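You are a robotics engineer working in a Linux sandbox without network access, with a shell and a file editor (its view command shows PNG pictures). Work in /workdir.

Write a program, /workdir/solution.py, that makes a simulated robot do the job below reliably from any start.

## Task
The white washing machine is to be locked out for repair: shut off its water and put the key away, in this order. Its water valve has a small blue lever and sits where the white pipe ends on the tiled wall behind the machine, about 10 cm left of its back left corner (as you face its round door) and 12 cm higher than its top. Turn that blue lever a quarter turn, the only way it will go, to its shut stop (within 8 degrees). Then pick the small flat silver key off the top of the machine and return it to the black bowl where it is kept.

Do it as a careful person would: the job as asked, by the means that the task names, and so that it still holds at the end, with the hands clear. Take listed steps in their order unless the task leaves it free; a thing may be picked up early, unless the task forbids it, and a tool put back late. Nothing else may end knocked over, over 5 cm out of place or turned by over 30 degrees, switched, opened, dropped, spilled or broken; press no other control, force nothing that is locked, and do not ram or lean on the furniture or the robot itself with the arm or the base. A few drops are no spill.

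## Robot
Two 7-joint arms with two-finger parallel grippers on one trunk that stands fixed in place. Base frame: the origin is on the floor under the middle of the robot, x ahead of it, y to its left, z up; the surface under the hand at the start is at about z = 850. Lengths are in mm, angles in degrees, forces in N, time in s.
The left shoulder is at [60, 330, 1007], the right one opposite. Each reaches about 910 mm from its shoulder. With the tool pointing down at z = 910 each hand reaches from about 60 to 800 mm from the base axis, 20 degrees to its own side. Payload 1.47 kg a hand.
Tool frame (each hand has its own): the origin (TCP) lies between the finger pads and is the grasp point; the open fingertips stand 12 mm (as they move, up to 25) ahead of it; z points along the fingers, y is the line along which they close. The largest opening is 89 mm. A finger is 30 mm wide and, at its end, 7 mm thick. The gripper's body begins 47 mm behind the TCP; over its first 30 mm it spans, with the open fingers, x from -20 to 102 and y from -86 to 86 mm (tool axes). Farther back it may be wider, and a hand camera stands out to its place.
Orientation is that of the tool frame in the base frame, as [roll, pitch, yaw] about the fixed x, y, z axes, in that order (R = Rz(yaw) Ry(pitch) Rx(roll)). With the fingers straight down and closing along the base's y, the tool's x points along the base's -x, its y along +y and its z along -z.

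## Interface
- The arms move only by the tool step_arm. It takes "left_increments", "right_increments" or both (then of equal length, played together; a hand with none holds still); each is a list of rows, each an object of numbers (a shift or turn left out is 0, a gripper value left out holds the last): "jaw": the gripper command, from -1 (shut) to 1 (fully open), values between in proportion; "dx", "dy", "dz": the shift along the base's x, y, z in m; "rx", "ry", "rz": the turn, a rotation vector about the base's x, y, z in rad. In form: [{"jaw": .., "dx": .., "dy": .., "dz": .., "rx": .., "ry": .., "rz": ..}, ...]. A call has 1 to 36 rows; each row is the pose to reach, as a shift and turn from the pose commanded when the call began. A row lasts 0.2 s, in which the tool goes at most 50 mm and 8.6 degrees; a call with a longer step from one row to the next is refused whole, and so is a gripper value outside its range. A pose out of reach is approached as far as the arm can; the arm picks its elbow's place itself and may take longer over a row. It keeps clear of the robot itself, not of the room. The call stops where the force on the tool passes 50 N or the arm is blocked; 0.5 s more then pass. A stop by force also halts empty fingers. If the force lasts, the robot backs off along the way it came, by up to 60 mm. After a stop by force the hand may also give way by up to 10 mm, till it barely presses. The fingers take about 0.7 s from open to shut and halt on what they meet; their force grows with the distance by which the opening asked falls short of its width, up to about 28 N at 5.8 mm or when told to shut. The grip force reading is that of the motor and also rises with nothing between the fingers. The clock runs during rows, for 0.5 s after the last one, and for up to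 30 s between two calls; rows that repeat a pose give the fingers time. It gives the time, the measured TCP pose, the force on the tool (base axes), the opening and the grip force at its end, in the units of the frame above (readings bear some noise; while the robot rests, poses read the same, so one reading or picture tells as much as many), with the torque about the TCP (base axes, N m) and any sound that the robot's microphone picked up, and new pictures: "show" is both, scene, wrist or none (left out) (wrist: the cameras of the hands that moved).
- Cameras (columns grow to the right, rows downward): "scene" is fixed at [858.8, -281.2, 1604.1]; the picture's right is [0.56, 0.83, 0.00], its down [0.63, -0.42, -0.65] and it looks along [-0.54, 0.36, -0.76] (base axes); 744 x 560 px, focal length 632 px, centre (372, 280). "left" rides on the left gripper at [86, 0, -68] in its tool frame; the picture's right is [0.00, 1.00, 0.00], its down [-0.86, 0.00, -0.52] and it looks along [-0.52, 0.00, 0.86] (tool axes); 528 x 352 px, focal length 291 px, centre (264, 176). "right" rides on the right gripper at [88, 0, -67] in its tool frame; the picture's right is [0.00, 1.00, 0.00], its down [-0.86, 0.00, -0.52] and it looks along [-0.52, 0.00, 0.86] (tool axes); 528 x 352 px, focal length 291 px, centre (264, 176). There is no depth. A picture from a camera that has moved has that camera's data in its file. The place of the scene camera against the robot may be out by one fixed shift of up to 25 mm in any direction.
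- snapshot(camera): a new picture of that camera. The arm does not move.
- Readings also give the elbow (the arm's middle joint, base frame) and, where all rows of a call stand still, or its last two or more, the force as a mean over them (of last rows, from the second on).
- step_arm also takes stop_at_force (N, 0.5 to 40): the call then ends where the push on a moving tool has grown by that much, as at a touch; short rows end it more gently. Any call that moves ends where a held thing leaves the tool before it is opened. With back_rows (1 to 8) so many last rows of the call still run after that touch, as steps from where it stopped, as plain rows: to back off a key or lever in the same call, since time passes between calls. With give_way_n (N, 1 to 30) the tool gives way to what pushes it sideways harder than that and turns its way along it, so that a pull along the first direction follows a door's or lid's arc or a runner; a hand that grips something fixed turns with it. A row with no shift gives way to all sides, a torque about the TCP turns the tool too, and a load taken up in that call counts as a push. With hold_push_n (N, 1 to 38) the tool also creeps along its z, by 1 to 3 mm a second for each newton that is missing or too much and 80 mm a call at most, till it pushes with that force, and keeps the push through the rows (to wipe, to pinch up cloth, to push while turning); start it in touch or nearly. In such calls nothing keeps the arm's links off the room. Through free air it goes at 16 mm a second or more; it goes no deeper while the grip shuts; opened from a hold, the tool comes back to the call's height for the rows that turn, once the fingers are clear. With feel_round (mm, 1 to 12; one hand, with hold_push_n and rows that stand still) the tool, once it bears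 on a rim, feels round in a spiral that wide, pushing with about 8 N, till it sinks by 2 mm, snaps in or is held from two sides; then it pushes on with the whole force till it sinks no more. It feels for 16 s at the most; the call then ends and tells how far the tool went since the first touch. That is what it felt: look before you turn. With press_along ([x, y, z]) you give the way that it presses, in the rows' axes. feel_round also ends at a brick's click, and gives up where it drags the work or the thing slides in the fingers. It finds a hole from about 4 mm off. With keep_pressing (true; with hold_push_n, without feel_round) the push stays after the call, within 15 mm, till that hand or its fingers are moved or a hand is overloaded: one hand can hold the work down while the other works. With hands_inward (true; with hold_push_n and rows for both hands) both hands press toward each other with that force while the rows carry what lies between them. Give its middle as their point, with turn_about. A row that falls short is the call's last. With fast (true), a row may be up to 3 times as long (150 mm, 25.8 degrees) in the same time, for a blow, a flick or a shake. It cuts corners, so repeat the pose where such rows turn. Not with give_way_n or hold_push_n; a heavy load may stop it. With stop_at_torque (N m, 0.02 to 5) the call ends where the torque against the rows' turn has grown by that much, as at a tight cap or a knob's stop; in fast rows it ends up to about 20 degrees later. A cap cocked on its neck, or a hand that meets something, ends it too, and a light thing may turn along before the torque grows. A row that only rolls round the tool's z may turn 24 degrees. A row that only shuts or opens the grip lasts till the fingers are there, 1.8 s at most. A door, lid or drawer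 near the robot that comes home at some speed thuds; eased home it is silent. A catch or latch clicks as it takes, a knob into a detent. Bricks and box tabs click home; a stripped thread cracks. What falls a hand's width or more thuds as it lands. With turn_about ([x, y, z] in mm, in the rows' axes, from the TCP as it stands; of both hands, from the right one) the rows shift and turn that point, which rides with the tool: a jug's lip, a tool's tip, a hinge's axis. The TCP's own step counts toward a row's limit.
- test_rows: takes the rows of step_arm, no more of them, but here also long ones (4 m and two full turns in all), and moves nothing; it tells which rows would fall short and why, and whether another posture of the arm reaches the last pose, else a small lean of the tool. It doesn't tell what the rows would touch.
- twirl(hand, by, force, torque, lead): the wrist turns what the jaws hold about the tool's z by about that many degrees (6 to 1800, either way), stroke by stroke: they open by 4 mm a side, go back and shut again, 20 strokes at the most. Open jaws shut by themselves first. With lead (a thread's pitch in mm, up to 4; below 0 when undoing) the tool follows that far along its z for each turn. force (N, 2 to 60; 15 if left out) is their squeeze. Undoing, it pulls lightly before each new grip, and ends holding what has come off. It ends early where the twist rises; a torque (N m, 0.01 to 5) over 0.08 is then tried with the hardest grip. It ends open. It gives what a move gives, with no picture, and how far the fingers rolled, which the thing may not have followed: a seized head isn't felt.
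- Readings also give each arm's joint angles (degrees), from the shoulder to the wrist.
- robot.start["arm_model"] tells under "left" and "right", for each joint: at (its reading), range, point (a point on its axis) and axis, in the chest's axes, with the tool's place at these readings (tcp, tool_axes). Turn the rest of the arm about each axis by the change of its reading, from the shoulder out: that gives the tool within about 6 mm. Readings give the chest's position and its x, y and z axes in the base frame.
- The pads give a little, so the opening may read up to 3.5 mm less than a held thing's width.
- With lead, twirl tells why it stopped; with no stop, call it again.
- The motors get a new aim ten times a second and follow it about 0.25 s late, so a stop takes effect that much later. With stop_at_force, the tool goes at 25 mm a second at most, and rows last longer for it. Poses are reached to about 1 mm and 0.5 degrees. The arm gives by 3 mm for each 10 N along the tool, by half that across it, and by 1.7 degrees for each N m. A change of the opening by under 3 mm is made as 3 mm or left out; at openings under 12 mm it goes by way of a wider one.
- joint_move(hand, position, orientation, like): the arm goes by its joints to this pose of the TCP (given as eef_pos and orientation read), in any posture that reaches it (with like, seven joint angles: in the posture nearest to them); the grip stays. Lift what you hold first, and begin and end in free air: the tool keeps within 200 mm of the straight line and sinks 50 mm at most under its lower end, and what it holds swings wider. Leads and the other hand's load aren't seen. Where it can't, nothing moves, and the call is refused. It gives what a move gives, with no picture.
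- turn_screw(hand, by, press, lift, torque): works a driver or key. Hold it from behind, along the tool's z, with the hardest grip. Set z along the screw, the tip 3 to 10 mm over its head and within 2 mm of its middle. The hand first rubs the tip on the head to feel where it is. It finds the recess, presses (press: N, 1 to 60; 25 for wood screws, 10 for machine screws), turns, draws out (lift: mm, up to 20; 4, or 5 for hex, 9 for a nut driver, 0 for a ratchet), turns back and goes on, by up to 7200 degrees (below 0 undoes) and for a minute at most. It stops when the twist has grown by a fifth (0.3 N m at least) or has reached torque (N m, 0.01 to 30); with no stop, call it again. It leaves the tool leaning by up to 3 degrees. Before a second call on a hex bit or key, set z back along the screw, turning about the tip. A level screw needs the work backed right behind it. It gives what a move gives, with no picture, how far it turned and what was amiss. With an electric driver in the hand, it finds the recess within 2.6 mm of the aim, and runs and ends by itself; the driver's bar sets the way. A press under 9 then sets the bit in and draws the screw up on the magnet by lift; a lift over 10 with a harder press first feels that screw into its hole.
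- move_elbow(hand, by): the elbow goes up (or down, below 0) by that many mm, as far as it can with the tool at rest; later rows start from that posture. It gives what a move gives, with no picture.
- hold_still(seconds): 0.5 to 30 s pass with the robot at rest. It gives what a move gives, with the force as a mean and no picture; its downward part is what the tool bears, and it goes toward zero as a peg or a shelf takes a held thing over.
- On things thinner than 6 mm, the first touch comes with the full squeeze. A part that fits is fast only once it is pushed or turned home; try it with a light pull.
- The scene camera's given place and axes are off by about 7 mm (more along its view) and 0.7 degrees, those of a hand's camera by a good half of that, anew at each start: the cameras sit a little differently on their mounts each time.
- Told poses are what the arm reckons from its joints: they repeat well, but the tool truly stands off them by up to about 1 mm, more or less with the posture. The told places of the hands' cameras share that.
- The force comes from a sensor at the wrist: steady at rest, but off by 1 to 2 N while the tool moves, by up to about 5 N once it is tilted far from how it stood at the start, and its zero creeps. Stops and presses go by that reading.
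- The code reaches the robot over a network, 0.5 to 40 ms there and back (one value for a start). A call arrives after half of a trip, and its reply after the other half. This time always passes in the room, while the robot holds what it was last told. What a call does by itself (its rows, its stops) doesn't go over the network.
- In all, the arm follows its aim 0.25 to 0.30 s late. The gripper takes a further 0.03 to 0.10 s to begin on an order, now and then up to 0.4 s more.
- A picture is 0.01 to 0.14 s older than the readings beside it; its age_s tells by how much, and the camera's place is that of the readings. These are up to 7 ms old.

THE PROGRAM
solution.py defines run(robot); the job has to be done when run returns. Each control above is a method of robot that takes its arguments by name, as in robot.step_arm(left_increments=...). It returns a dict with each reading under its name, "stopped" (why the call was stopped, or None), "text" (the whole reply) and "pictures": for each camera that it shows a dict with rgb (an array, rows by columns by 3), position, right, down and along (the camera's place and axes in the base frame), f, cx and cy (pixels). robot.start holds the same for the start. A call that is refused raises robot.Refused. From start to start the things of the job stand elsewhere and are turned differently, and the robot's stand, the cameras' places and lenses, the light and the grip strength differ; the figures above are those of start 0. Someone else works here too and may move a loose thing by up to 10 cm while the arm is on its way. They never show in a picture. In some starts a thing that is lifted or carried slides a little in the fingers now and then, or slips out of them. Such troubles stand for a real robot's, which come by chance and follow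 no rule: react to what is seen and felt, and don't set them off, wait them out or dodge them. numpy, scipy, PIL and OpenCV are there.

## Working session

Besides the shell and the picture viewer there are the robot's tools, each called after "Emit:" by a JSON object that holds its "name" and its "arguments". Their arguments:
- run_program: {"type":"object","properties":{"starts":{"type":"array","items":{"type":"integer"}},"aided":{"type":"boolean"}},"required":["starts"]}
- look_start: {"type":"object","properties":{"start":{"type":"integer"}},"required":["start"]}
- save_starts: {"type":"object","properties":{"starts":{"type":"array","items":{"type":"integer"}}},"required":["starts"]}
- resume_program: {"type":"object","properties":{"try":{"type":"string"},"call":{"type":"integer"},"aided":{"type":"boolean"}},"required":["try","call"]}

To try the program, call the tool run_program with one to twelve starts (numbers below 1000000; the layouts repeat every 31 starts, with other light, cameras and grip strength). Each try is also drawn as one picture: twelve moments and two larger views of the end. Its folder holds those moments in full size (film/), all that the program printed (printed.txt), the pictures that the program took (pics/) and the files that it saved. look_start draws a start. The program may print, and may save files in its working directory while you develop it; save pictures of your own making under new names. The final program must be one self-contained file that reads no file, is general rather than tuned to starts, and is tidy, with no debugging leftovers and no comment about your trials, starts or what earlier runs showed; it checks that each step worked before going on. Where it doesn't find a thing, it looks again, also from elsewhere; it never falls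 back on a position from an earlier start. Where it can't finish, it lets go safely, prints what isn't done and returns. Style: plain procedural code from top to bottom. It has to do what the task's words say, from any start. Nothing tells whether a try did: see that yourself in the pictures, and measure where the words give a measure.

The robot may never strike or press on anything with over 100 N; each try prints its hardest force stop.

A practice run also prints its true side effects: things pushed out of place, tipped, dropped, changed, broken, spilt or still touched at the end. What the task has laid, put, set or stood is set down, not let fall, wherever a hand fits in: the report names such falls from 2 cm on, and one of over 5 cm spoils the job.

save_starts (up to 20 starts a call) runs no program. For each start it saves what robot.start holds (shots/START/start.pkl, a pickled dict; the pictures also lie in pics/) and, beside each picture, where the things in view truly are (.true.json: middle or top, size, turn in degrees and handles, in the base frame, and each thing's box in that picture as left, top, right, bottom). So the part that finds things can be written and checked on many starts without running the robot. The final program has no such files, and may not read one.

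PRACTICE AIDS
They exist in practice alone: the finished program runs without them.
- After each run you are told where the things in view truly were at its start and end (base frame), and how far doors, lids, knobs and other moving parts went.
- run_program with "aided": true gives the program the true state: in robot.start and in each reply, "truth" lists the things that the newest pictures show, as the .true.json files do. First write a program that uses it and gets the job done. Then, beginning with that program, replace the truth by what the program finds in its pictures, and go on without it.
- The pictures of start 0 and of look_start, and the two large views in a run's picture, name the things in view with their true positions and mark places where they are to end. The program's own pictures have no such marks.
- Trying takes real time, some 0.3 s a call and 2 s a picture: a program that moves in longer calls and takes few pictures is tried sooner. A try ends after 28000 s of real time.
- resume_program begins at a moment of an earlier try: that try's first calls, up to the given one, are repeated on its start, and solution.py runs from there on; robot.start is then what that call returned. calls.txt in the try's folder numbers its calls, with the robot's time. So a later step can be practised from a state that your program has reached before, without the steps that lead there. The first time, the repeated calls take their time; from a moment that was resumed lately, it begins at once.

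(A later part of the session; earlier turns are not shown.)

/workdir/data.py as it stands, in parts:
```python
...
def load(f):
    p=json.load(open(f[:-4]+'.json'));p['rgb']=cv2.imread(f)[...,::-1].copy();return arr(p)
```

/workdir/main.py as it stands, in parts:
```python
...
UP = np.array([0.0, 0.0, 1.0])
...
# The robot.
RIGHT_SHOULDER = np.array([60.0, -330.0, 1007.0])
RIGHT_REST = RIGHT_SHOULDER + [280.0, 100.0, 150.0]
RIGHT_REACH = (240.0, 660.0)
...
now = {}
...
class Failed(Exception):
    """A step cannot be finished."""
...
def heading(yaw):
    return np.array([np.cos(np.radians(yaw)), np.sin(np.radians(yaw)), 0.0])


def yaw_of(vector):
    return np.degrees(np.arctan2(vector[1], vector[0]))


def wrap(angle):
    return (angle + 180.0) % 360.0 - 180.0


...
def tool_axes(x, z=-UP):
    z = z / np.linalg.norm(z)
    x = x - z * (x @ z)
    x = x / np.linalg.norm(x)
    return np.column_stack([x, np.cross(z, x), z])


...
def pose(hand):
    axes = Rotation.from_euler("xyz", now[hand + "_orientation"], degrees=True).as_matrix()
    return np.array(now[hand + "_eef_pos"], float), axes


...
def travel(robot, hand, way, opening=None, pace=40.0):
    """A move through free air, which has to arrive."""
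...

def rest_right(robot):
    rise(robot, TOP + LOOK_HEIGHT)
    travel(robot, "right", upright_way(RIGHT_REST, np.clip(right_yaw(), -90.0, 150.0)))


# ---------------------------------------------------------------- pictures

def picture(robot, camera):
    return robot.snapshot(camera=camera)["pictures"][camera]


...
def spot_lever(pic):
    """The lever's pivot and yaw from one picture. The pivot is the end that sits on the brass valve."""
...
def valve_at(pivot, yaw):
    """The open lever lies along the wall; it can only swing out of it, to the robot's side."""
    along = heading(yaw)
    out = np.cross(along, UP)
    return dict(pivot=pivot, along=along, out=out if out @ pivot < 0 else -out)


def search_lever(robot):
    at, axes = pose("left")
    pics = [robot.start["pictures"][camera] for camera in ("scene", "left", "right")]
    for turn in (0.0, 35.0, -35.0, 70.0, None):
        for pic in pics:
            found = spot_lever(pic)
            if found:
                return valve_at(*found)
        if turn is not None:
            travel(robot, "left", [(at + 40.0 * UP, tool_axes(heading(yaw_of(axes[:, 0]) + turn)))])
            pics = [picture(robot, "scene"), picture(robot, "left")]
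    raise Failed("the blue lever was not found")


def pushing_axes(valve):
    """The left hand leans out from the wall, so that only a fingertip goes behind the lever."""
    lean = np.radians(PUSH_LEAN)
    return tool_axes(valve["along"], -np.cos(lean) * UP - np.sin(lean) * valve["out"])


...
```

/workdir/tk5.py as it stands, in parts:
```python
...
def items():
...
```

Emit:
{"name": "run_program", "arguments": {"starts": [75,83,85,86,87,88,89,90,91,92,62,98]}}

```text
start 75: the program ran to its end; ended at 76 s after 53 calls; force stops 0; side effects: none; picture: runs/031_start75/film.png
truly, at the start (base frame, mm): washer water lever middle [542.0, 229.0, 970.0], turned to 90.0 degrees (shut 0.0, open 90.0); door key middle [464.0, -86.0, 851.0], turned 135.0 degrees; black bowl middle [612.0, -25.0, 878.0], turned -45.0 degrees; washing machine soap drawer middle [363.0, -216.0, 770.0], slid to 0.0 (shut 0.0, open 200.0)
truly, at the end (base frame, mm): washer water lever middle [498.0, 229.0, 970.0], turned to 0.0 degrees (shut 0.0, open 90.0); door key middle [615.0, -28.0, 858.0], turned 134.0 degrees; black bowl middle [612.0, -25.0, 878.0], turned -45.0 degrees; washing machine soap drawer middle [363.0, -216.0, 770.0], slid to 0.0 (shut 0.0, open 200.0); round wooden board middle [624.0, -350.0, 858.0], turned -15.0 degrees
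truly, parts that move: washer water lever turns from 0 (shut) to 90 (open) degrees: 90 at the start, -0 to 90 on the way, 0 at the end; washing machine soap drawer slides from 0 (shut) to 200 (open) mm: 0 at the start, 0 to 0 on the way, 0 at the end; washing machine program dial turns from 0 (shut) to 315 (open) degrees: 0 at the start, 0 to 0 on the way, 0 at the end
lever 3 [518.7 251.3 970.2 -45.6] rms 0.48
The water is shut off: the lever has turned by 89 degrees.
calib [612.4 -25.1   2.8   0.4] res 0.5
pinch 8.2/2.4 -> 1.7
The key lies in the bowl.

start 83: the program ran to its end; ended at 90 s after 60 calls; force stops 0; side effects: none; picture: runs/031_start83/film.png
truly, at the start (base frame, mm): washer water lever middle [542.0, 229.0, 970.0], turned to 90.0 degrees (shut 0.0, open 90.0); door key middle [304.0, -250.0, 851.0], turned 150.0 degrees; black bowl middle [612.0, -25.0, 878.0], turned -45.0 degrees; washing machine soap drawer middle [363.0, -216.0, 770.0], slid to 0.0 (shut 0.0, open 200.0)
truly, at the end (base frame, mm): washer water lever middle [498.0, 229.0, 970.0], turned to 0.0 degrees (shut 0.0, open 90.0); door key middle [616.0, -26.0, 858.0], turned 149.0 degrees; black bowl middle [612.0, -24.0, 878.0], turned -45.0 degrees; washing machine soap drawer middle [363.0, -216.0, 770.0], slid to 0.0 (shut 0.0, open 200.0); round wooden board middle [625.0, -350.0, 858.0], turned -15.0 degrees
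truly, parts that move: washer water lever turns from 0 (shut) to 90 (open) degrees: 90 at the start, -0 to 90 on the way, 0 at the end; washing machine soap drawer slides from 0 (shut) to 200 (open) mm: 0 at the start, 0 to 0 on the way, 0 at the end; washing machine program dial turns from 0 (shut) to 315 (open) degrees: 0 at the start, 0 to 0 on the way, 0 at the end
lever 3 [520.9 248.7 970.6 -47. ] rms 0.81
The water is shut off: the lever has turned by 90 degrees.
calib [612.9 -24.   -2.6   1.1] res 1.2
pinch 5.6 10.7/0.1 2.8 -> 2.5
The key lies in the bowl.

start 85: the program ran to its end; ended at 107 s after 80 calls; force stops 0; side effects: none; picture: runs/031_start85/film.png
truly, at the start (base frame, mm): washer water lever middle [542.0, 229.0, 970.0], turned to 90.0 degrees (shut 0.0, open 90.0); door key middle [428.0, -175.0, 851.0], turned -144.0 degrees; black bowl middle [508.0, -23.0, 878.0], turned 46.0 degrees; washing machine soap drawer middle [363.0, -216.0, 770.0], slid to 0.0 (shut 0.0, open 200.0)
truly, at the end (base frame, mm): washer water lever middle [498.0, 229.0, 970.0], turned to -0.0 degrees (shut 0.0, open 90.0); door key middle [513.0, -20.0, 858.0], turned -141.0 degrees; black bowl middle [508.0, -23.0, 878.0], turned 46.0 degrees; washing machine soap drawer middle [363.0, -216.0, 770.0], slid to 0.0 (shut 0.0, open 200.0); washing machine program dial middle [426.0, -408.0, 776.0], turned to 0.0 degrees (shut 0.0, open 315.0); round wooden board middle [625.0, -350.0, 858.0], turned -15.0 degrees
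truly, parts that move: washer water lever turns from 0 (shut) to 90 (open) degrees: 90 at the start, -0 to 90 on the way, -0 at the end; washing machine soap drawer slides from 0 (shut) to 200 (open) mm: 0 at the start, 0 to 0 on the way, 0 at the end; washing machine program dial turns from 0 (shut) to 315 (open) degrees: 0 at the start, 0 to 0 on the way, 0 at the end
lever 3 [519.3 250.5 970.1 -45.3] rms 0.46
The water is shut off: the lever has turned by 89 degrees.
calib [509.  -23.8  -2.2  -1.8] res 1.1
pinch 1.3 5.1 1.4 0.1 5.1 8.4 4.3 8.6 3.9 -> 3.7
The key lies in the bowl.

start 86: the program ran to its end; ended at 79 s after 52 calls; force stops 0; side effects: none; picture: runs/031_start86/film.png
truly, at the start (base frame, mm): washer water lever middle [542.0, 229.0, 970.0], turned to 90.0 degrees (shut 0.0, open 90.0); door key middle [337.0, -132.0, 851.0], turned -90.0 degrees; black bowl middle [511.0, 4.0, 878.0], turned 36.0 degrees; washing machine soap drawer middle [363.0, -216.0, 770.0], slid to 0.0 (shut 0.0, open 200.0)
truly, at the end (base frame, mm): washer water lever middle [498.0, 229.0, 970.0], turned to -0.0 degrees (shut 0.0, open 90.0); door key middle [512.0, 10.0, 858.0], turned -92.0 degrees; black bowl middle [511.0, 4.0, 878.0], turned 36.0 degrees; washing machine soap drawer middle [363.0, -216.0, 770.0], slid to 0.0 (shut 0.0, open 200.0); washing machine program dial middle [426.0, -408.0, 776.0], turned to 0.0 degrees (shut 0.0, open 315.0); round wooden board middle [625.0, -350.0, 858.0], turned -15.0 degrees
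truly, parts that move: washer water lever turns from 0 (shut) to 90 (open) degrees: 90 at the start, -0 to 90 on the way, -0 at the end; washing machine soap drawer slides from 0 (shut) to 200 (open) mm: 0 at the start, 0 to 0 on the way, 0 at the end; washing machine program dial turns from 0 (shut) to 315 (open) degrees: 0 at the start, 0 to 0 on the way, 0 at the end
lever 3 [519.8 249.8 970.2 -45.4] rms 0.49
The water is shut off: the lever has turned by 89 degrees.
calib [511.8   2.    0.4  -0.2] res 1.5
pinch 2.3 -> 2.8
The key lies in the bowl.

start 87: the program ran to its end; ended at 133 s after 86 calls; force stops 0; side effects: none; picture: runs/031_start87/film.png
truly, at the start (base frame, mm): washer water lever middle [542.0, 229.0, 970.0], turned to 90.0 degrees (shut 0.0, open 90.0); door key middle [325.0, -204.0, 851.0], turned 97.0 degrees; black bowl middle [612.0, -25.0, 878.0], turned -45.0 degrees; washing machine soap drawer middle [363.0, -216.0, 770.0], slid to 0.0 (shut 0.0, open 200.0)
truly, at the end (base frame, mm): washer water lever middle [498.0, 229.0, 970.0], turned to -0.0 degrees (shut 0.0, open 90.0); door key middle [611.0, -28.0, 858.0], turned 97.0 degrees; black bowl middle [612.0, -24.0, 878.0], turned -45.0 degrees; washing machine soap drawer middle [363.0, -216.0, 770.0], slid to 0.0 (shut 0.0, open 200.0); washing machine program dial middle [426.0, -408.0, 776.0], turned to 0.0 degrees (shut 0.0, open 315.0); round wooden board middle [625.0, -350.0, 858.0], turned -15.0 degrees
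truly, parts that move: washer water lever turns from 0 (shut) to 90 (open) degrees: 90 at the start, -0 to 90 on the way, -0 at the end; washing machine soap drawer slides from 0 (shut) to 200 (open) mm: 0 at the start, 0 to 0 on the way, 0 at the end; washing machine program dial turns from 0 (shut) to 315 (open) degrees: 0 at the start, 0 to 0 on the way, 0 at the end
lever 3 [519.8 251.  970.  -44.8] rms 0.45
The water is shut off: the lever has turned by 90 degrees.
calib [610.5 -25.3  -2.3  -0.3] res 0.9
pinch 2.1 -> 1.7
The key slipped on the way.
pinch 17.1 2.7 -> 3.3
The key lies in the bowl.

start 88: the program ran to its end; ended at 82 s after 58 calls; force stops 0; side effects: none; picture: runs/031_start88/film.png
truly, at the start (base frame, mm): washer water lever middle [542.0, 229.0, 970.0], turned to 90.0 degrees (shut 0.0, open 90.0); door key middle [332.0, -242.0, 851.0], turned -16.0 degrees; black bowl middle [542.0, 5.0, 878.0], turned 45.0 degrees; washing machine soap drawer middle [363.0, -216.0, 770.0], slid to 0.0 (shut 0.0, open 200.0)
truly, at the end (base frame, mm): washer water lever middle [498.0, 229.0, 970.0], turned to -0.0 degrees (shut 0.0, open 90.0); door key middle [541.0, 4.0, 858.0], turned -16.0 degrees; black bowl middle [542.0, 5.0, 878.0], turned 45.0 degrees; washing machine soap drawer middle [363.0, -216.0, 770.0], slid to 0.0 (shut 0.0, open 200.0); round wooden board middle [625.0, -350.0, 858.0], turned -15.0 degrees
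truly, parts that move: washer water lever turns from 0 (shut) to 90 (open) degrees: 90 at the start, -0 to 90 on the way, -0 at the end; washing machine soap drawer slides from 0 (shut) to 200 (open) mm: 0 at the start, 0 to 0 on the way, 0 at the end; washing machine program dial turns from 0 (shut) to 315 (open) degrees: 0 at the start, 0 to 0 on the way, 0 at the end
lever 3 [520.2 250.9 969.9 -46.1] rms 0.50
The water is shut off: the lever has turned by 89 degrees.
calib [544.9   2.8  -0.4   1.7] res 1.4
pinch 3.5 -> 2.9
The key lies in the bowl.

start 89: the program ran to its end; ended at 114 s after 82 calls; force stops 0; side effects: none; picture: runs/031_start89/film.png
truly, at the start (base frame, mm): washer water lever middle [542.0, 229.0, 970.0], turned to 90.0 degrees (shut 0.0, open 90.0); door key middle [467.0, -57.0, 851.0], turned -45.0 degrees; black bowl middle [612.0, -25.0, 878.0], turned -45.0 degrees; washing machine soap drawer middle [363.0, -216.0, 770.0], slid to 0.0 (shut 0.0, open 200.0); round wooden board middle [624.0, -350.0, 858.0], turned -15.0 degrees
truly, at the end (base frame, mm): washer water lever middle [498.0, 229.0, 970.0], turned to -0.0 degrees (shut 0.0, open 90.0); door key middle [607.0, -22.0, 858.0], turned -46.0 degrees; black bowl middle [612.0, -25.0, 878.0], turned -45.0 degrees; washing machine soap drawer middle [363.0, -216.0, 770.0], slid to 0.0 (shut 0.0, open 200.0); round wooden board middle [624.0, -350.0, 858.0], turned -15.0 degrees
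truly, parts that move: washer water lever turns from 0 (shut) to 90 (open) degrees: 90 at the start, -0 to 90 on the way, -0 at the end; washing machine soap drawer slides from 0 (shut) to 200 (open) mm: 0 at the start, 0 to 0 on the way, 0 at the end; washing machine program dial turns from 0 (shut) to 315 (open) degrees: 0 at the start, 0 to 0 on the way, 0 at the end
lever 3 [519.8 252.2 970.  -45.2] rms 0.36
The water is shut off: the lever has turned by 89 degrees.
calib [610.9 -26.2   4.1   0.2] res 0.9
pinch 8.4/0.2 1.5 9.2/0.1 18.4 6.9 16.2 17.8 9.8 1.9 -> 1.8
The key lies in the bowl.

start 90: the program ran to its end; ended at 78 s after 54 calls; force stops 0; side effects: none; picture: runs/031_start90/film.png
truly, at the start (base frame, mm): washer water lever middle [542.0, 229.0, 970.0], turned to 90.0 degrees (shut 0.0, open 90.0); door key middle [467.0, -78.0, 851.0], turned -52.0 degrees; black bowl middle [612.0, -25.0, 878.0], turned -45.0 degrees; washing machine soap drawer middle [363.0, -216.0, 770.0], slid to 0.0 (shut 0.0, open 200.0)
truly, at the end (base frame, mm): washer water lever middle [498.0, 229.0, 970.0], turned to -0.0 degrees (shut 0.0, open 90.0); door key middle [609.0, -21.0, 858.0], turned -49.0 degrees; black bowl middle [612.0, -25.0, 878.0], turned -45.0 degrees; washing machine soap drawer middle [363.0, -216.0, 770.0], slid to 0.0 (shut 0.0, open 200.0)
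truly, parts that move: washer water lever turns from 0 (shut) to 90 (open) degrees: 90 at the start, -0 to 90 on the way, -0 at the end; washing machine soap drawer slides from 0 (shut) to 200 (open) mm: 0 at the start, 0 to 0 on the way, 0 at the end; washing machine program dial turns from 0 (shut) to 315 (open) degrees: 0 at the start, 0 to 0 on the way, 0 at the end
lever 3 [518.3 251.2 969.9 -45.6] rms 0.44
The water is shut off: the lever has turned by 88 degrees.
calib [611.5 -23.8  -4.2  -1.2] res 1.4
pinch 2.2 -> 1.7
The key lies in the bowl.

start 91: the program ran to its end; ended at 78 s after 54 calls; force stops 0; side effects: none; picture: runs/031_start91/film.png
truly, at the start (base frame, mm): washer water lever middle [542.0, 229.0, 970.0], turned to 90.0 degrees (shut 0.0, open 90.0); door key middle [401.0, -197.0, 851.0], turned 141.0 degrees; black bowl middle [476.0, -29.0, 878.0], turned 56.0 degrees; washing machine soap drawer middle [363.0, -216.0, 770.0], slid to 0.0 (shut 0.0, open 200.0)
truly, at the end (base frame, mm): washer water lever middle [498.0, 229.0, 970.0], turned to 0.0 degrees (shut 0.0, open 90.0); door key middle [481.0, -36.0, 858.0], turned 142.0 degrees; black bowl middle [476.0, -29.0, 878.0], turned 56.0 degrees; washing machine soap drawer middle [363.0, -216.0, 770.0], slid to 0.0 (shut 0.0, open 200.0); round wooden board middle [625.0, -350.0, 858.0], turned -15.0 degrees
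truly, parts that move: washer water lever turns from 0 (shut) to 90 (open) degrees: 90 at the start, -0 to 90 on the way, 0 at the end; washing machine soap drawer slides from 0 (shut) to 200 (open) mm: 0 at the start, 0 to 0 on the way, 0 at the end; washing machine program dial turns from 0 (shut) to 315 (open) degrees: 0 at the start, 0 to 0 on the way, 0 at the end
lever 3 [519.6 251.1 970.  -44.8] rms 0.39
The water is shut off: the lever has turned by 90 degrees.
calib [475.5 -31.6  -5.6   0.7] res 0.9
pinch 6.7 2.2 -> 2.4
The key lies in the bowl.

start 92: the program ran to its end; ended at 90 s after 57 calls; force stops 0; side effects: none; picture: runs/031_start92/film.png
truly, at the start (base frame, mm): washer water lever middle [542.0, 229.0, 970.0], turned to 90.0 degrees (shut 0.0, open 90.0); door key middle [422.0, -66.0, 851.0], turned -56.0 degrees; black bowl middle [535.0, 31.0, 878.0], turned 44.0 degrees; washing machine soap drawer middle [363.0, -216.0, 770.0], slid to 0.0 (shut 0.0, open 200.0)
truly, at the end (base frame, mm): washer water lever middle [498.0, 229.0, 970.0], turned to 0.0 degrees (shut 0.0, open 90.0); door key middle [534.0, 34.0, 858.0], turned -55.0 degrees; black bowl middle [535.0, 31.0, 878.0], turned 44.0 degrees; washing machine soap drawer middle [363.0, -216.0, 770.0], slid to 0.0 (shut 0.0, open 200.0)
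truly, parts that move: washer water lever turns from 0 (shut) to 90 (open) degrees: 90 at the start, -0 to 90 on the way, 0 at the end; washing machine soap drawer slides from 0 (shut) to 200 (open) mm: 0 at the start, 0 to 0 on the way, 0 at the end; washing machine program dial turns from 0 (shut) to 315 (open) degrees: 0 at the start, 0 to 0 on the way, 0 at the end
lever 3 [519.5 251.6 970.1 -45.3] rms 0.37
The water is shut off: the lever has turned by 90 degrees.
calib [536.2  29.5  -3.7  -2.1] res 2.3
pinch 8.4/0.5 2.7 -> 2.1
The key lies in the bowl.

start 62: the program ran to its end; ended at 100 s after 66 calls; force stops 0; side effects: none; picture: runs/031_start62/film.png
truly, at the start (base frame, mm): washer water lever middle [542.0, 229.0, 970.0], turned to 90.0 degrees (shut 0.0, open 90.0); door key middle [356.0, -141.0, 851.0], turned -95.0 degrees; black bowl middle [612.0, -25.0, 878.0], turned -45.0 degrees; washing machine soap drawer middle [363.0, -216.0, 770.0], slid to 0.0 (shut 0.0, open 200.0)
truly, at the end (base frame, mm): washer water lever middle [498.0, 229.0, 970.0], turned to -0.0 degrees (shut 0.0, open 90.0); door key middle [612.0, -18.0, 858.0], turned -97.0 degrees; black bowl middle [612.0, -25.0, 878.0], turned -45.0 degrees; washing machine soap drawer middle [363.0, -216.0, 770.0], slid to 0.0 (shut 0.0, open 200.0); washing machine program dial middle [426.0, -408.0, 776.0], turned to 0.0 degrees (shut 0.0, open 315.0); round wooden board middle [624.0, -350.0, 858.0], turned -15.0 degrees
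truly, parts that move: washer water lever turns from 0 (shut) to 90 (open) degrees: 90 at the start, -0 to 90 on the way, -0 at the end; washing machine soap drawer slides from 0 (shut) to 200 (open) mm: 0 at the start, 0 to 0 on the way, 0 at the end; washing machine program dial turns from 0 (shut) to 315 (open) degrees: 0 at the start, 0 to 0 on the way, 0 at the end
lever 3 [519.5 251.7 970.  -45.3] rms 0.36
The water is shut off: the lever has turned by 90 degrees.
calib [610.6 -26.3  -2.5  -0.6] res 1.3
pinch 8.3 7.5 15.1 3.2 -> 3.4
The key lies in the bowl.

start 98: the program ran to its end; ended at 7 s after 5 calls; force stops 0; side effects: none; picture: runs/031_start98/film.png
truly, at the start (base frame, mm): washer water lever middle [542.0, 300.0, 970.0], turned to 90.0 degrees (shut 0.0, open 90.0); door key middle [404.0, -58.0, 851.0], turned -15.0 degrees; black bowl middle [612.0, 46.0, 878.0], turned -45.0 degrees
truly, at the end (base frame, mm): washer water lever middle [542.0, 300.0, 970.0], turned to 90.0 degrees (shut 0.0, open 90.0); door key middle [404.0, -58.0, 851.0], turned -15.0 degrees; black bowl middle [612.0, 46.0, 878.0], turned -45.0 degrees; washing machine soap drawer middle [363.0, -145.0, 770.0], slid to 0.0 (shut 0.0, open 200.0); washing machine program dial middle [426.0, -337.0, 776.0], turned to 0.0 degrees (shut 0.0, open 315.0); round wooden board middle [624.0, -279.0, 858.0], turned -15.0 degrees
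truly, parts that move: washer water lever turns from 0 (shut) to 90 (open) degrees: 90 at the start, 90 to 90 on the way, 90 at the end; washing machine soap drawer slides from 0 (shut) to 200 (open) mm: 0 at the start, 0 to 0 on the way, 0 at the end; washing machine program dial turns from 0 (shut) to 315 (open) degrees: 0 at the start, 0 to 0 on the way, 0 at the end
Not done: the water is not shut off and the key is not put away (the left hand did not get to [ 458.  198. 1080.]: out of reach).
```

```bash
cd /workdir; cut -c1-700 runs/031_start98/log.txt; echo; cat runs/031_start98/calls.txt; echo ---- 87; grep -n '' runs/031_start87/log.txt | sed -n 24,60p | cut -c1-220
```

```text
  2 r 339.8 -230.6 1156.6 F -0.5 0.1 0.2 w 88.9 0.0 y150 J 33 -32 -9 114 -5 97 -124 E -30 -398 1283 
  5 l 451.4 210.3 1082.1 F -0.3 0.4 0.4 w 88.9 0.0 y-136 J -125 -98 26 102 82 154 175 E 251 101 1016 
t: 5.0
left_eef_pos: [451.4, 210.3, 1082.1]
left_orientation: [179.9, 0.1, -136.4]
left_force: [-0.3, 0.4, 0.4]
left_wrist_torque: [-0.05, -0.03, 0.02]
left_gripper_width: 88.9
left_finger_force: 0.0
left_joint angles: [-125.4, -97.5, 25.7, 102.2, 81.7, 154.1, 175.4]
left_elbow: [250.9, 101.0, 1016.0]
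left hand out of reach, approached as far as the arm can: row 12 (row 12: the arm would meet the robot's body; short by 15.0 mm and 1.0 degrees)
right_eef_pos: [340.4, -230.2, 1156.9]
right_orientation: [-179.9, 0.2, 149.9]
right_force: [-0.1, 0.2, -0.2]
right_wrist_torque: [-0.02, -0.01, 0.0]
right_gripper_width: 88.9
right_finger_force: 0.2
right_joint angles: [33.4, -32.1, -8.6, 114.4, -4.8, 97.5, -124.5]
right_elbow: [-29.1, -398.1, 1283.2]
left joints allow a turn about the tool's z of: [360.0, 0.0]
chest position: [0.1, 0.1, 1006.9]
chest axes: [[1.0, -0.0001, 0.0], [0.0001, 1.0, -0.0001], [0.0, 0.0001, 1.0]]
  6 elbow l 450.7 209.8 1083.2 J -125 -97 26 102 82 154 176 E 250 101 1017
  7 l 450.5 209.4 1082.1 F 0.0 0.1 0.0 w 88.9 0.0 y-136 J -126 -98 25 102 82 155 175 E 254 104 1014 
t: 6.6
left_eef_pos: [450.5, 209.4, 1082.1]
left_orientation: [179.9, 0.0, -136.4]
left_force: [0.0, 0.1, 0.0]
left_wrist_torque: [-0.02, 0.0, 0.0]
left_gripper_width: 88.9
left_finger_force: 0.0
left_joint angles: [-126.3, -97.9, 24.7, 102.0, 82.3, 155.3, 175.3]
left_elbow: [254.1, 104.0, 1014.1]
left hand out of reach, approached as far as the arm can: row 1 (row 1: joint 7 at its end (1 is at the shoulder); short by 13.0 mm and 1.0 degrees)
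right_eef_pos: [340.2, -230.2, 1156.9]
right_orientation: [-179.9, 0.1, 149.9]
right_force: [-0.4, 0.1, 0.0]
right_wrist_torque: [-0.01, -0.05, 0.0]
right_gripper_width: 88.9
right_finger_force: 0.1
right_joint angles: [33.4, -32.1, -8.6, 114.4, -4.8, 97.5, -124.5]
right_elbow: [-29.1, -398.1, 1283.2]
left joints allow a turn about the tool's z of: [360.0, 0.0]
chest position: [-0.0, 0.0, 1006.9]
chest axes: [[1.0, 0.0, 0.0], [0.0, 1.0, 0.0], [0.0, 0.0, 1.0]]
  7 r 340.2 -230.2 1157.0 F -0.4 0.0 0.0 w 88.9 0.1 y150 J 33 -32 -9 114 -5 98 -124 E -29 -398 1283 

1 1.9 s step_arm
2 5.0 s step_arm
3 5.9 s move_elbow
4 6.6 s step_arm
5 7.4 s step_arm
---- 87
24:  46 r 309.3 -185.5 949.2 F 0.3 0.3 -0.1 w 21.9 0.0 y-71 J 57 -39 -23 151 -16 67 116 E -4 -466 1264 
25:key? 0.74 [ 323.2 -203.4   96.6] 850.0
26:  52 r 322.3 -190.0 949.9 F 0.1 -0.2 -0.1 w 21.9 0.1 y97 J 94 -60 -51 146 -43 83 -28 E 117 -563 1184 
27:  53 elbow r 321.6 -190.0 949.3 J 40 -34 -10 150 -6 64 -63 E -29 -415 1278
28:key? 0.54 [ 322.8 -206.8   96.6] 850.0
29:  54 r 321.3 -194.1 950.6 F 0.0 -0.1 -0.3 w 21.9 0.0 y97 J 39 -35 -10 151 -7 64 -63 E -33 -418 1276 
30:  58 r 322.0 -194.1 883.0 F 0.2 -0.1 0.0 w 21.9 0.1 y97 J 39 -29 -12 158 -7 51 -63 E -8 -399 1289 
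31:  58 r 321.4 -193.1 881.3 F 0.1 -0.1 0.0 w 21.9 0.0 y97 J 39 -29 -12 158 -7 50 -63 E -9 -399 1288 
32:  60 r 321.3 -193.4 875.6 F -0.1 0.1 0.3 w 21.9 0.0 y97 J 39 -28 -12 159 -7 49 -63 E -5 -397 1290 stopped in row 9 (right hand): the force
33:  61 r 321.6 -193.3 875.5 F -1.4 -0.7 8.0 w 21.9 1.2 y97 J 39 -28 -12 159 -7 49 -63 E -5 -397 1290 
34:  63 r 322.7 -193.2 875.3 F 0.1 0.6 7.3 w 17.2 0.0 y96 J 39 -28 -12 159 -7 48 -63 E -5 -396 1290 
35:  64 r 321.3 -193.4 875.2 F -3.4 0.4 8.7 w 13.6 1.1 y96 J 39 -28 -12 159 -7 49 -63 E -6 -397 1290 
36:  65 r 321.3 -193.4 875.2 F -3.5 0.5 8.8 w 13.6 1.0 y96 J 39 -28 -12 159 -7 49 -63 E -6 -397 1290 
37:  66 r 321.5 -193.1 875.0 F -3.4 -1.4 8.9 w 8.0 2.1 y96 J 39 -28 -12 159 -7 49 -63 E -5 -396 1290 
38:  67 r 321.4 -193.9 887.0 F 0.0 0.0 -0.3 w 8.0 1.7 y96 J 39 -30 -12 158 -7 51 -63 E -12 -402 1287 
39:  70 r 364.3 -168.5 940.2 F -0.1 0.1 -0.3 w 7.1 0.0 y96 J 40 -23 -11 144 -5 59 -64 E 14 -382 1296 
40:  77 r 364.7 -168.2 877.3 F 0.1 0.2 0.8 w 7.1 0.1 y96 J 40 -17 -12 150 -5 47 -65 E 39 -362 1302 stopped in row 34 (right hand): the forc
41:  78 r 364.7 -168.2 877.6 F 0.3 -0.1 1.0 w 16.0 0.1 y96 J 40 -17 -12 150 -5 47 -65 E 39 -362 1302 
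42:  79 r 363.8 -168.6 950.2 F 0.1 0.3 0.1 w 16.0 0.0 y96 J 40 -24 -11 143 -5 61 -64 E 10 -384 1295 
43:  81 r 611.6 -25.8 1006.1 F -0.3 0.1 -0.1 w 21.9 0.1 y96 J 35 33 -10 65 6 82 -70 E 232 -220 1223 
44:bowl? 0.83 [610.5 -25.5  75.4]
45:  82 r 609.4 -25.0 1005.5 F -0.1 0.1 -0.1 w 21.9 0.0 y96 J 35 33 -10 66 6 82 -70 E 230 -220 1225 
46:key? 0.22 [547.6  30.5 233.1] 857.0
47:  83 r 611.0 -26.1 1005.6 F 0.0 0.0 -0.4 w 21.9 0.1 y119 J 33 33 -6 65 3 82 -92 E 235 -224 1224 
48:key? 0.17 [562.4  22.5 207.8] 857.0
49:  89 r 610.2 -24.4 1005.9 F 0.2 0.3 0.1 w 21.9 0.1 y-61 J 51 37 -36 65 21 84 80 E 217 -186 1215 
50:  90 elbow r 610.7 -25.4 1006.1 J 45 35 -26 65 15 83 82 E 222 -199 1220
51:key? 0.15 [657.7 -64.6 217.8] 857.0
52:key? 0.70 [ 335.2 -168.    97.7] 850.0
53:  92 r 334.7 -167.6 950.2 F 0.0 0.2 -0.3 w 21.9 0.1 y-61 J 55 -31 -22 147 -12 63 103 E 12 -431 1283 
54:key? 0.78 [ 348.7 -187.3   96.9] 850.0
55:  97 r 347.4 -174.2 949.5 F -0.2 0.2 -0.2 w 21.9 0.1 y97 J 88 -45 -50 144 -34 72 -38 E 92 -513 1239 
56:  99 elbow r 347.2 -174.0 950.0 J 58 -30 -26 145 -15 63 -55 E 22 -434 1283
57:key? 0.51 [ 348.  -190.4   96.9] 850.0
58:  99 r 347.0 -178.1 950.1 F -0.1 0.2 -0.3 w 21.9 0.1 y97 J 57 -31 -26 146 -15 64 -56 E 20 -437 1282 
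59:  103 r 346.4 -177.1 882.8 F -0.1 0.1 -0.3 w 21.9 0.0 y97 J 57 -25 -29 153 -16 50 -57 E 38 -411 1292 
60:  104 r 346.2 -177.6 881.0 F 0.0 0.1 -0.3 w 21.9 0.0 y97 J 57 -24 -30 153 -15 50 -57 E 39 -411 1293 
```

View /workdir/runs/031_start98/film.png

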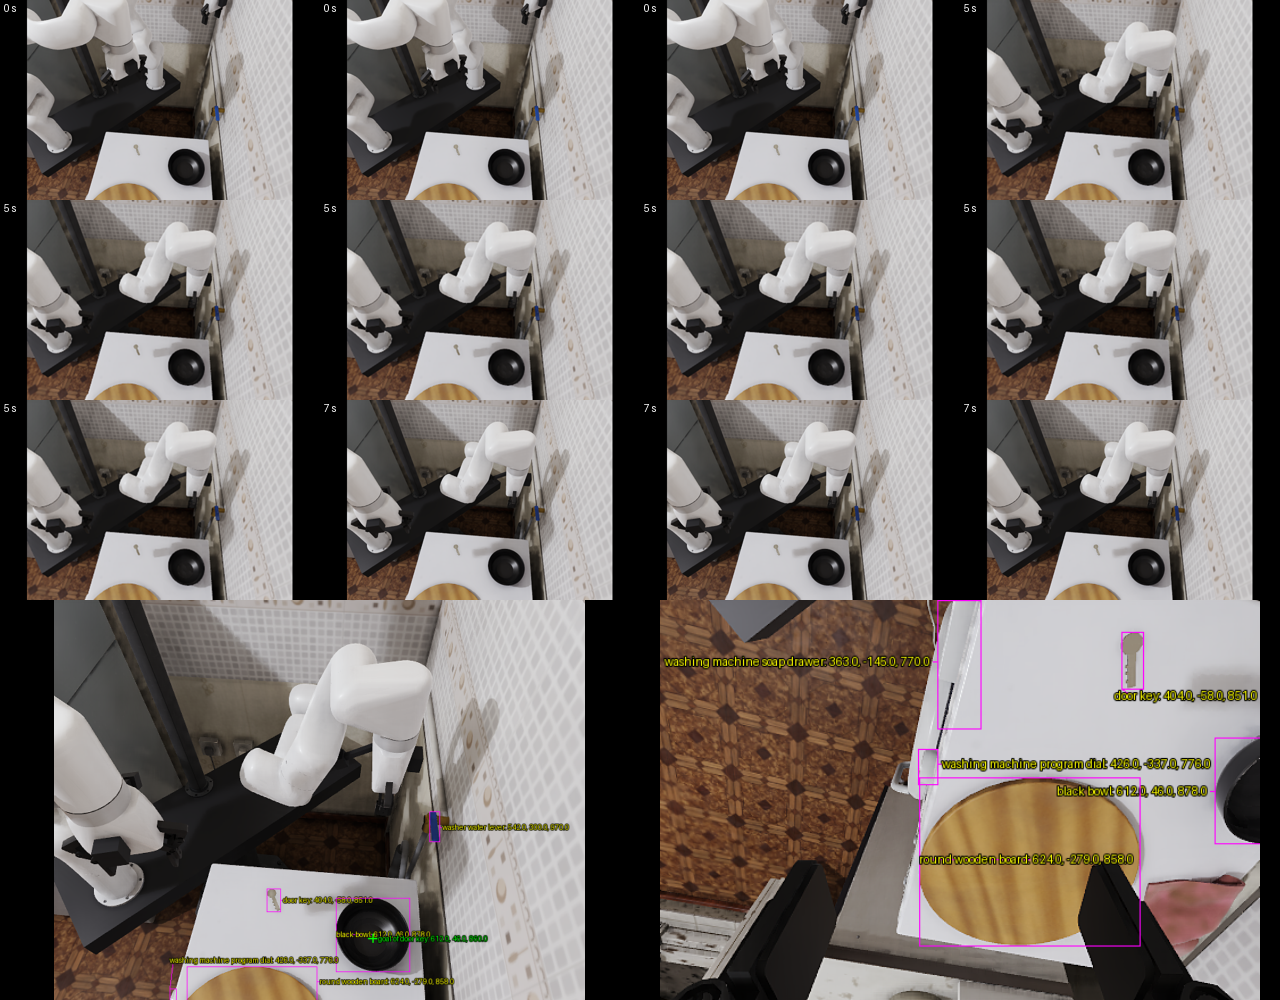

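Emit:
{"name": "save_starts", "arguments": {"starts": [98,129,160,191,222,253,284,315,346,377,93,94,95,96,97,100,101,102,103,104]}}

```text
shots/98: start.pkl, pics/000_scene.true.json, pics/000_right.true.json, pics/000_left.true.json
shots/129: start.pkl, pics/000_scene.true.json, pics/000_right.true.json, pics/000_left.true.json
shots/160: start.pkl, pics/000_scene.true.json, pics/000_right.true.json, pics/000_left.true.json
shots/191: start.pkl, pics/000_scene.true.json, pics/000_right.true.json, pics/000_left.true.json
shots/222: start.pkl, pics/000_scene.true.json, pics/000_right.true.json, pics/000_left.true.json
shots/253: start.pkl, pics/000_scene.true.json, pics/000_right.true.json, pics/000_left.true.json
shots/284: start.pkl, pics/000_scene.true.json, pics/000_right.true.json, pics/000_left.true.json
shots/315: start.pkl, pics/000_scene.true.json, pics/000_right.true.json, pics/000_left.true.json
shots/346: start.pkl, pics/000_scene.true.json, pics/000_right.true.json, pics/000_left.true.json
shots/377: start.pkl, pics/000_scene.true.json, pics/000_right.true.json, pics/000_left.true.json
shots/93: start.pkl, pics/000_scene.true.json, pics/000_right.true.json, pics/000_left.true.json
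shots/94: start.pkl, pics/000_scene.true.json, pics/000_right.true.json, pics/000_left.true.json
shots/95: start.pkl, pics/000_scene.true.json, pics/000_right.true.json, pics/000_left.true.json
shots/96: start.pkl, pics/000_scene.true.json, pics/000_right.true.json, pics/000_left.true.json
shots/97: start.pkl, pics/000_scene.true.json, pics/000_right.true.json, pics/000_left.true.json
shots/100: start.pkl, pics/000_scene.true.json, pics/000_right.true.json, pics/000_left.true.json
shots/101: start.pkl, pics/000_scene.true.json, pics/000_right.true.json, pics/000_left.true.json
shots/102: start.pkl, pics/000_scene.true.json, pics/000_right.true.json, pics/000_left.true.json
shots/103: start.pkl, pics/000_scene.true.json, pics/000_right.true.json, pics/000_left.true.json
shots/104: start.pkl, pics/000_scene.true.json, pics/000_right.true.json, pics/000_left.true.json
```

```bash
cd /workdir; cat > post.py <<'E'
import pickle,glob,sys,numpy as np
np.set_printoptions(suppress=True,linewidth=200)
lo=int(sys.argv[1]); allp=len(sys.argv)>2; n=0
for i in sorted(int(d.split('/')[1]) for d in glob.glob('shots/*/start.pkl')):
    if i<lo: continue
    s=pickle.load(open(f'shots/{i}/start.pkl','rb')); n+=1
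    l,r=np.array(s['left_joint angles']),np.array(s['right_joint angles'])
    odd=not(0<l[0]<100 and l[1]>-65 and l[6]<0 and abs(r[0])<100 and abs(r[2])<60 and r[6]<0 and abs(r[4])<45)
    if odd or allp: print(i,i%31,'ODD' if odd else '','L',np.round(s['left_eef_pos']).astype(int),l.round().astype(int),np.round(s['left_elbow']).astype(int),'R',np.round(s['right_eef_pos']).astype(int),r.round().astype(int))
print(n)
E
python post.py 90 all; python post.py 0; python -c "
import pickle;s=pickle.load(open('/workdir/shots/98/start.pkl','rb'))
m=s['arm_model']['left']; print(m if not isinstance(m,dict) else {k:v for k,v in m.items()})"
```

```text
93 0  L [ 340  194 1182] [  63  -31  -23  106  -12  102 -140] [  29  437 1283] R [ 374 -116 1133] [  54  -18  -16  107   -5   90 -141]
94 1  L [ 348  178 1126] [  50  -30  -16  117   -8   92 -144] [   7  417 1287] R [ 382  -86 1213] [  32   -8    4   84    0  104 -143]
95 2  L [ 302  249 1214] [  64  -40  -22  105  -15  112 -139] [  12  472 1264] R [ 381  -93 1202] [  40  -10   -3   88   -1  101 -143]
96 3  L [ 335  205 1166] [  70  -36  -27  111  -16  102 -136] [  35  465 1271] R [ 461  -45 1125] [  26    4   10   86   -1   90 -144]
97 4  L [ 327  216 1170] [  69  -38  -26  112  -16  103 -136] [  29  473 1266] R [ 389  -46 1191] [  36   -4    5   84    0  100 -140]
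98 5 ODD L [ 202  587 1169] [-37 -33 -15 112  -8 100 129] [ -42  270 1280] R [ 320    2 1201] [  47   -5    5   84    0  102 -129]
100 7  L [ 318  228 1219] [  58  -33  -20  102  -12  110 -143] [  12  441 1279] R [ 386  -64 1208] [  35   -5    4   82    0  103 -141]
101 8  L [ 327  216 1211] [  68  -34  -25  102  -15  109 -138] [  35  454 1276] R [ 372 -122 1148] [  58  -19  -19  105   -6   93 -140]
102 9  L [ 349  177 1221] [  50  -22  -15   95   -6  106 -146] [  28  388 1297] R [ 380  -96 1214] [  39   -9   -2   85    0  104 -144]
103 10  L [ 320  225 1198] [  59  -35  -20  106  -12  106 -142] [   9  449 1275] R [ 385  -69 1220] [  28   -4   10   79    1  105 -142]
104 11  L [ 300  251 1186] [  64  -43  -23  112  -16  108 -138] [   6  488 1253] R [ 380  -95 1147] [  44  -14   -7  102   -2   92 -142]
129 5 ODD L [ 367  366 1141] [-58 -39  31 115  20  99 150] [   4  189 1263] R [ 320  -13 1193] [  44   -8    6   88    1  100 -130]
160 5  L [ 398  289 1175] [  91  -46  -44  102  -33  111 -136] [ 100  515 1237] R [ 320   -8 1207] [  46   -6    4   84    0  103 -129]
191 5  L [ 344  310 1188] [  71  -45  -33  107  -24  111 -143] [  29  506 1245] R [ 319  -29 1158] [  42  -13    6   99    1   94 -132]
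222 5  L [ 347  307 1146] [  69  -48  -34  116  -25  105 -142] [  19  517 1235] R [ 392    3 1169] [  41    2    5   81    0   97 -135]
253 5 ODD L [ 357  378 1117] [-54 -40  28 121  18  95 150] [  -9  191 1261] R [ 458  -68 1135] [  26    1    8   88    0   91 -146]
284 5 ODD L [ 203  587 1143] [-50 -34  -7 118  -4  95 124] [ -21  243 1280] R [ 392    0 1181] [  39    3    6   78    0   99 -135]
315 5 ODD L [ 202  587 1176] [-41 -32 -12 110  -7 101 127] [ -32  265 1283] R [ 320  -13 1203] [  46   -7    4   86    1  102 -130]
346 5  L [ 324  331 1171] [  72  -53  -32  113  -27  113 -140] [  21  536 1218] R [ 318  -38 1219] [  43  -10    4   85    1  104 -132]
377 5  L [ 349  304 1226] [  71  -39  -33   97  -22  115 -146] [  39  481 1262] R [ 392  -15 1165] [  38   -1    6   85    0   96 -136]
20
98 5 ODD L [ 202  587 1169] [-37 -33 -15 112  -8 100 129] [ -42  270 1280] R [ 320    2 1201] [  47   -5    5   84    0  102 -129]
129 5 ODD L [ 367  366 1141] [-58 -39  31 115  20  99 150] [   4  189 1263] R [ 320  -13 1193] [  44   -8    6   88    1  100 -130]
253 5 ODD L [ 357  378 1117] [-54 -40  28 121  18  95 150] [  -9  191 1261] R [ 458  -68 1135] [  26    1    8   88    0   91 -146]
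284 5 ODD L [ 203  587 1143] [-50 -34  -7 118  -4  95 124] [ -21  243 1280] R [ 392    0 1181] [  39    3    6   78    0   99 -135]
315 5 ODD L [ 202  587 1176] [-41 -32 -12 110  -7 101 127] [ -32  265 1283] R [ 320  -13 1203] [  46   -7    4   86    1  102 -130]
60
{'at': [-36.78, -33.07, -14.8, 111.95, -8.14, 100.14, 129.29], 'range': [[-175.0, 175.0], [-116.0, 118.0], [-175.0, 175.0], [-3.0, 181.0], [-175.0, 175.0], [-95.0, 178.0], [-175.0, 175.0]], 'point': [[60.0, 330.0, 0.0], [60.0, 330.0, 0.0], [-68.1, 234.3, 245.5], [-42.0, 270.5, 273.2], [154.4, 527.9, 409.0], [154.4, 527.9, 409.0], [202.6, 586.7, 312.0]], 'axis': [[0.0, 0.0, -1.0], [-0.5987, 0.801, 0.0], [0.4371, 0.3267, -0.838], [-0.7503, 0.6462, -0.1394], [-0.6234, -0.7618, -0.176], [-0.7739, 0.6333, 0.0], [0.0001, 0.0001, 1.0]], 'slides': [False, False, False, False, False, False, False], 'tcp': [202.5, 586.7, 162.2], 'tool_axes': [[-1.0, 0.0001, 0.0001], [0.0001, 1.0, -0.0001], [-0.0001, -0.0001, -1.0]]}
```

```bash
cd /workdir; cp main.py main_v5.py
python - <<'E'
s=open('main.py').read()
s=s.replace('''RIGHT_SHOULDER = np.array([60.0, -330.0, 1007.0])
''','''LEFT_SHOULDER = np.array([60.0, 330.0, 1007.0])
LEFT_READY = LEFT_SHOULDER + [260.0, -150.0, 150.0]
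LEFT_POSTURE = [30.0, -30.0, 0.0, 115.0, 0.0, 95.0, -105.0]
RIGHT_SHOULDER = np.array([60.0, -330.0, 1007.0])
''')
old='''

# ---------------------------------------------------------------- pictures
'''
assert s.count(old)==1
s=s.replace(old,'''

def ready_left(robot):
    """Swing the left hand round its shoulder into free air; there unwind the wrist and raise the elbow."""
    at, axes = pose("left")
    swing = wrap(yaw_of(LEFT_READY - LEFT_SHOULDER) - yaw_of(at - LEFT_SHOULDER))
    travel(robot, "left", [(LEFT_READY, tool_axes(heading(yaw_of(axes[:, 0]) + swing)))])
    now.update(robot.joint_move(hand="left", position=LEFT_READY.tolist(), orientation=[180.0, 0.0, -135.0],
                                like=LEFT_POSTURE))
    print("ready", round(now["t"], 1), now["left_eef_pos"], np.round(now["left_joint angles"]), now["left_elbow"], now["stopped"])  # DEBUG
    if now["stopped"]:
        raise Failed(f"the left arm could not get ready: {now['stopped']}")
'''+old)
old='''    rest_right(robot)
    valve, camera_error'''
assert old in s
s=s.replace(old,'''    rest_right(robot)
    ready_left(robot)
    valve, camera_error''')
a=s.index('def search_lever(robot):'); b=s.index('def pushing_axes(valve):')
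s=s[:a]+'''def search_lever(robot):
    """Look for the lever with the scene camera, then with the left hand's from several sides."""
    at, axes = pose("left")
    found = spot_lever(picture(robot, "scene"))
    for turn in (0.0, 35.0, -35.0, 70.0):
        if not found:
            travel(robot, "left", [(at + 40.0 * UP, tool_axes(heading(yaw_of(axes[:, 0]) + turn)))])
            found = spot_lever(picture(robot, "left")) or spot_lever(picture(robot, "scene"))
    if not found:
        raise Failed("the blue lever was not found")
    return valve_at(*found)


'''+s[b:]
open('main.py','w').write(s)
E
cp main.py solution.py
```

```text
(no output)
```

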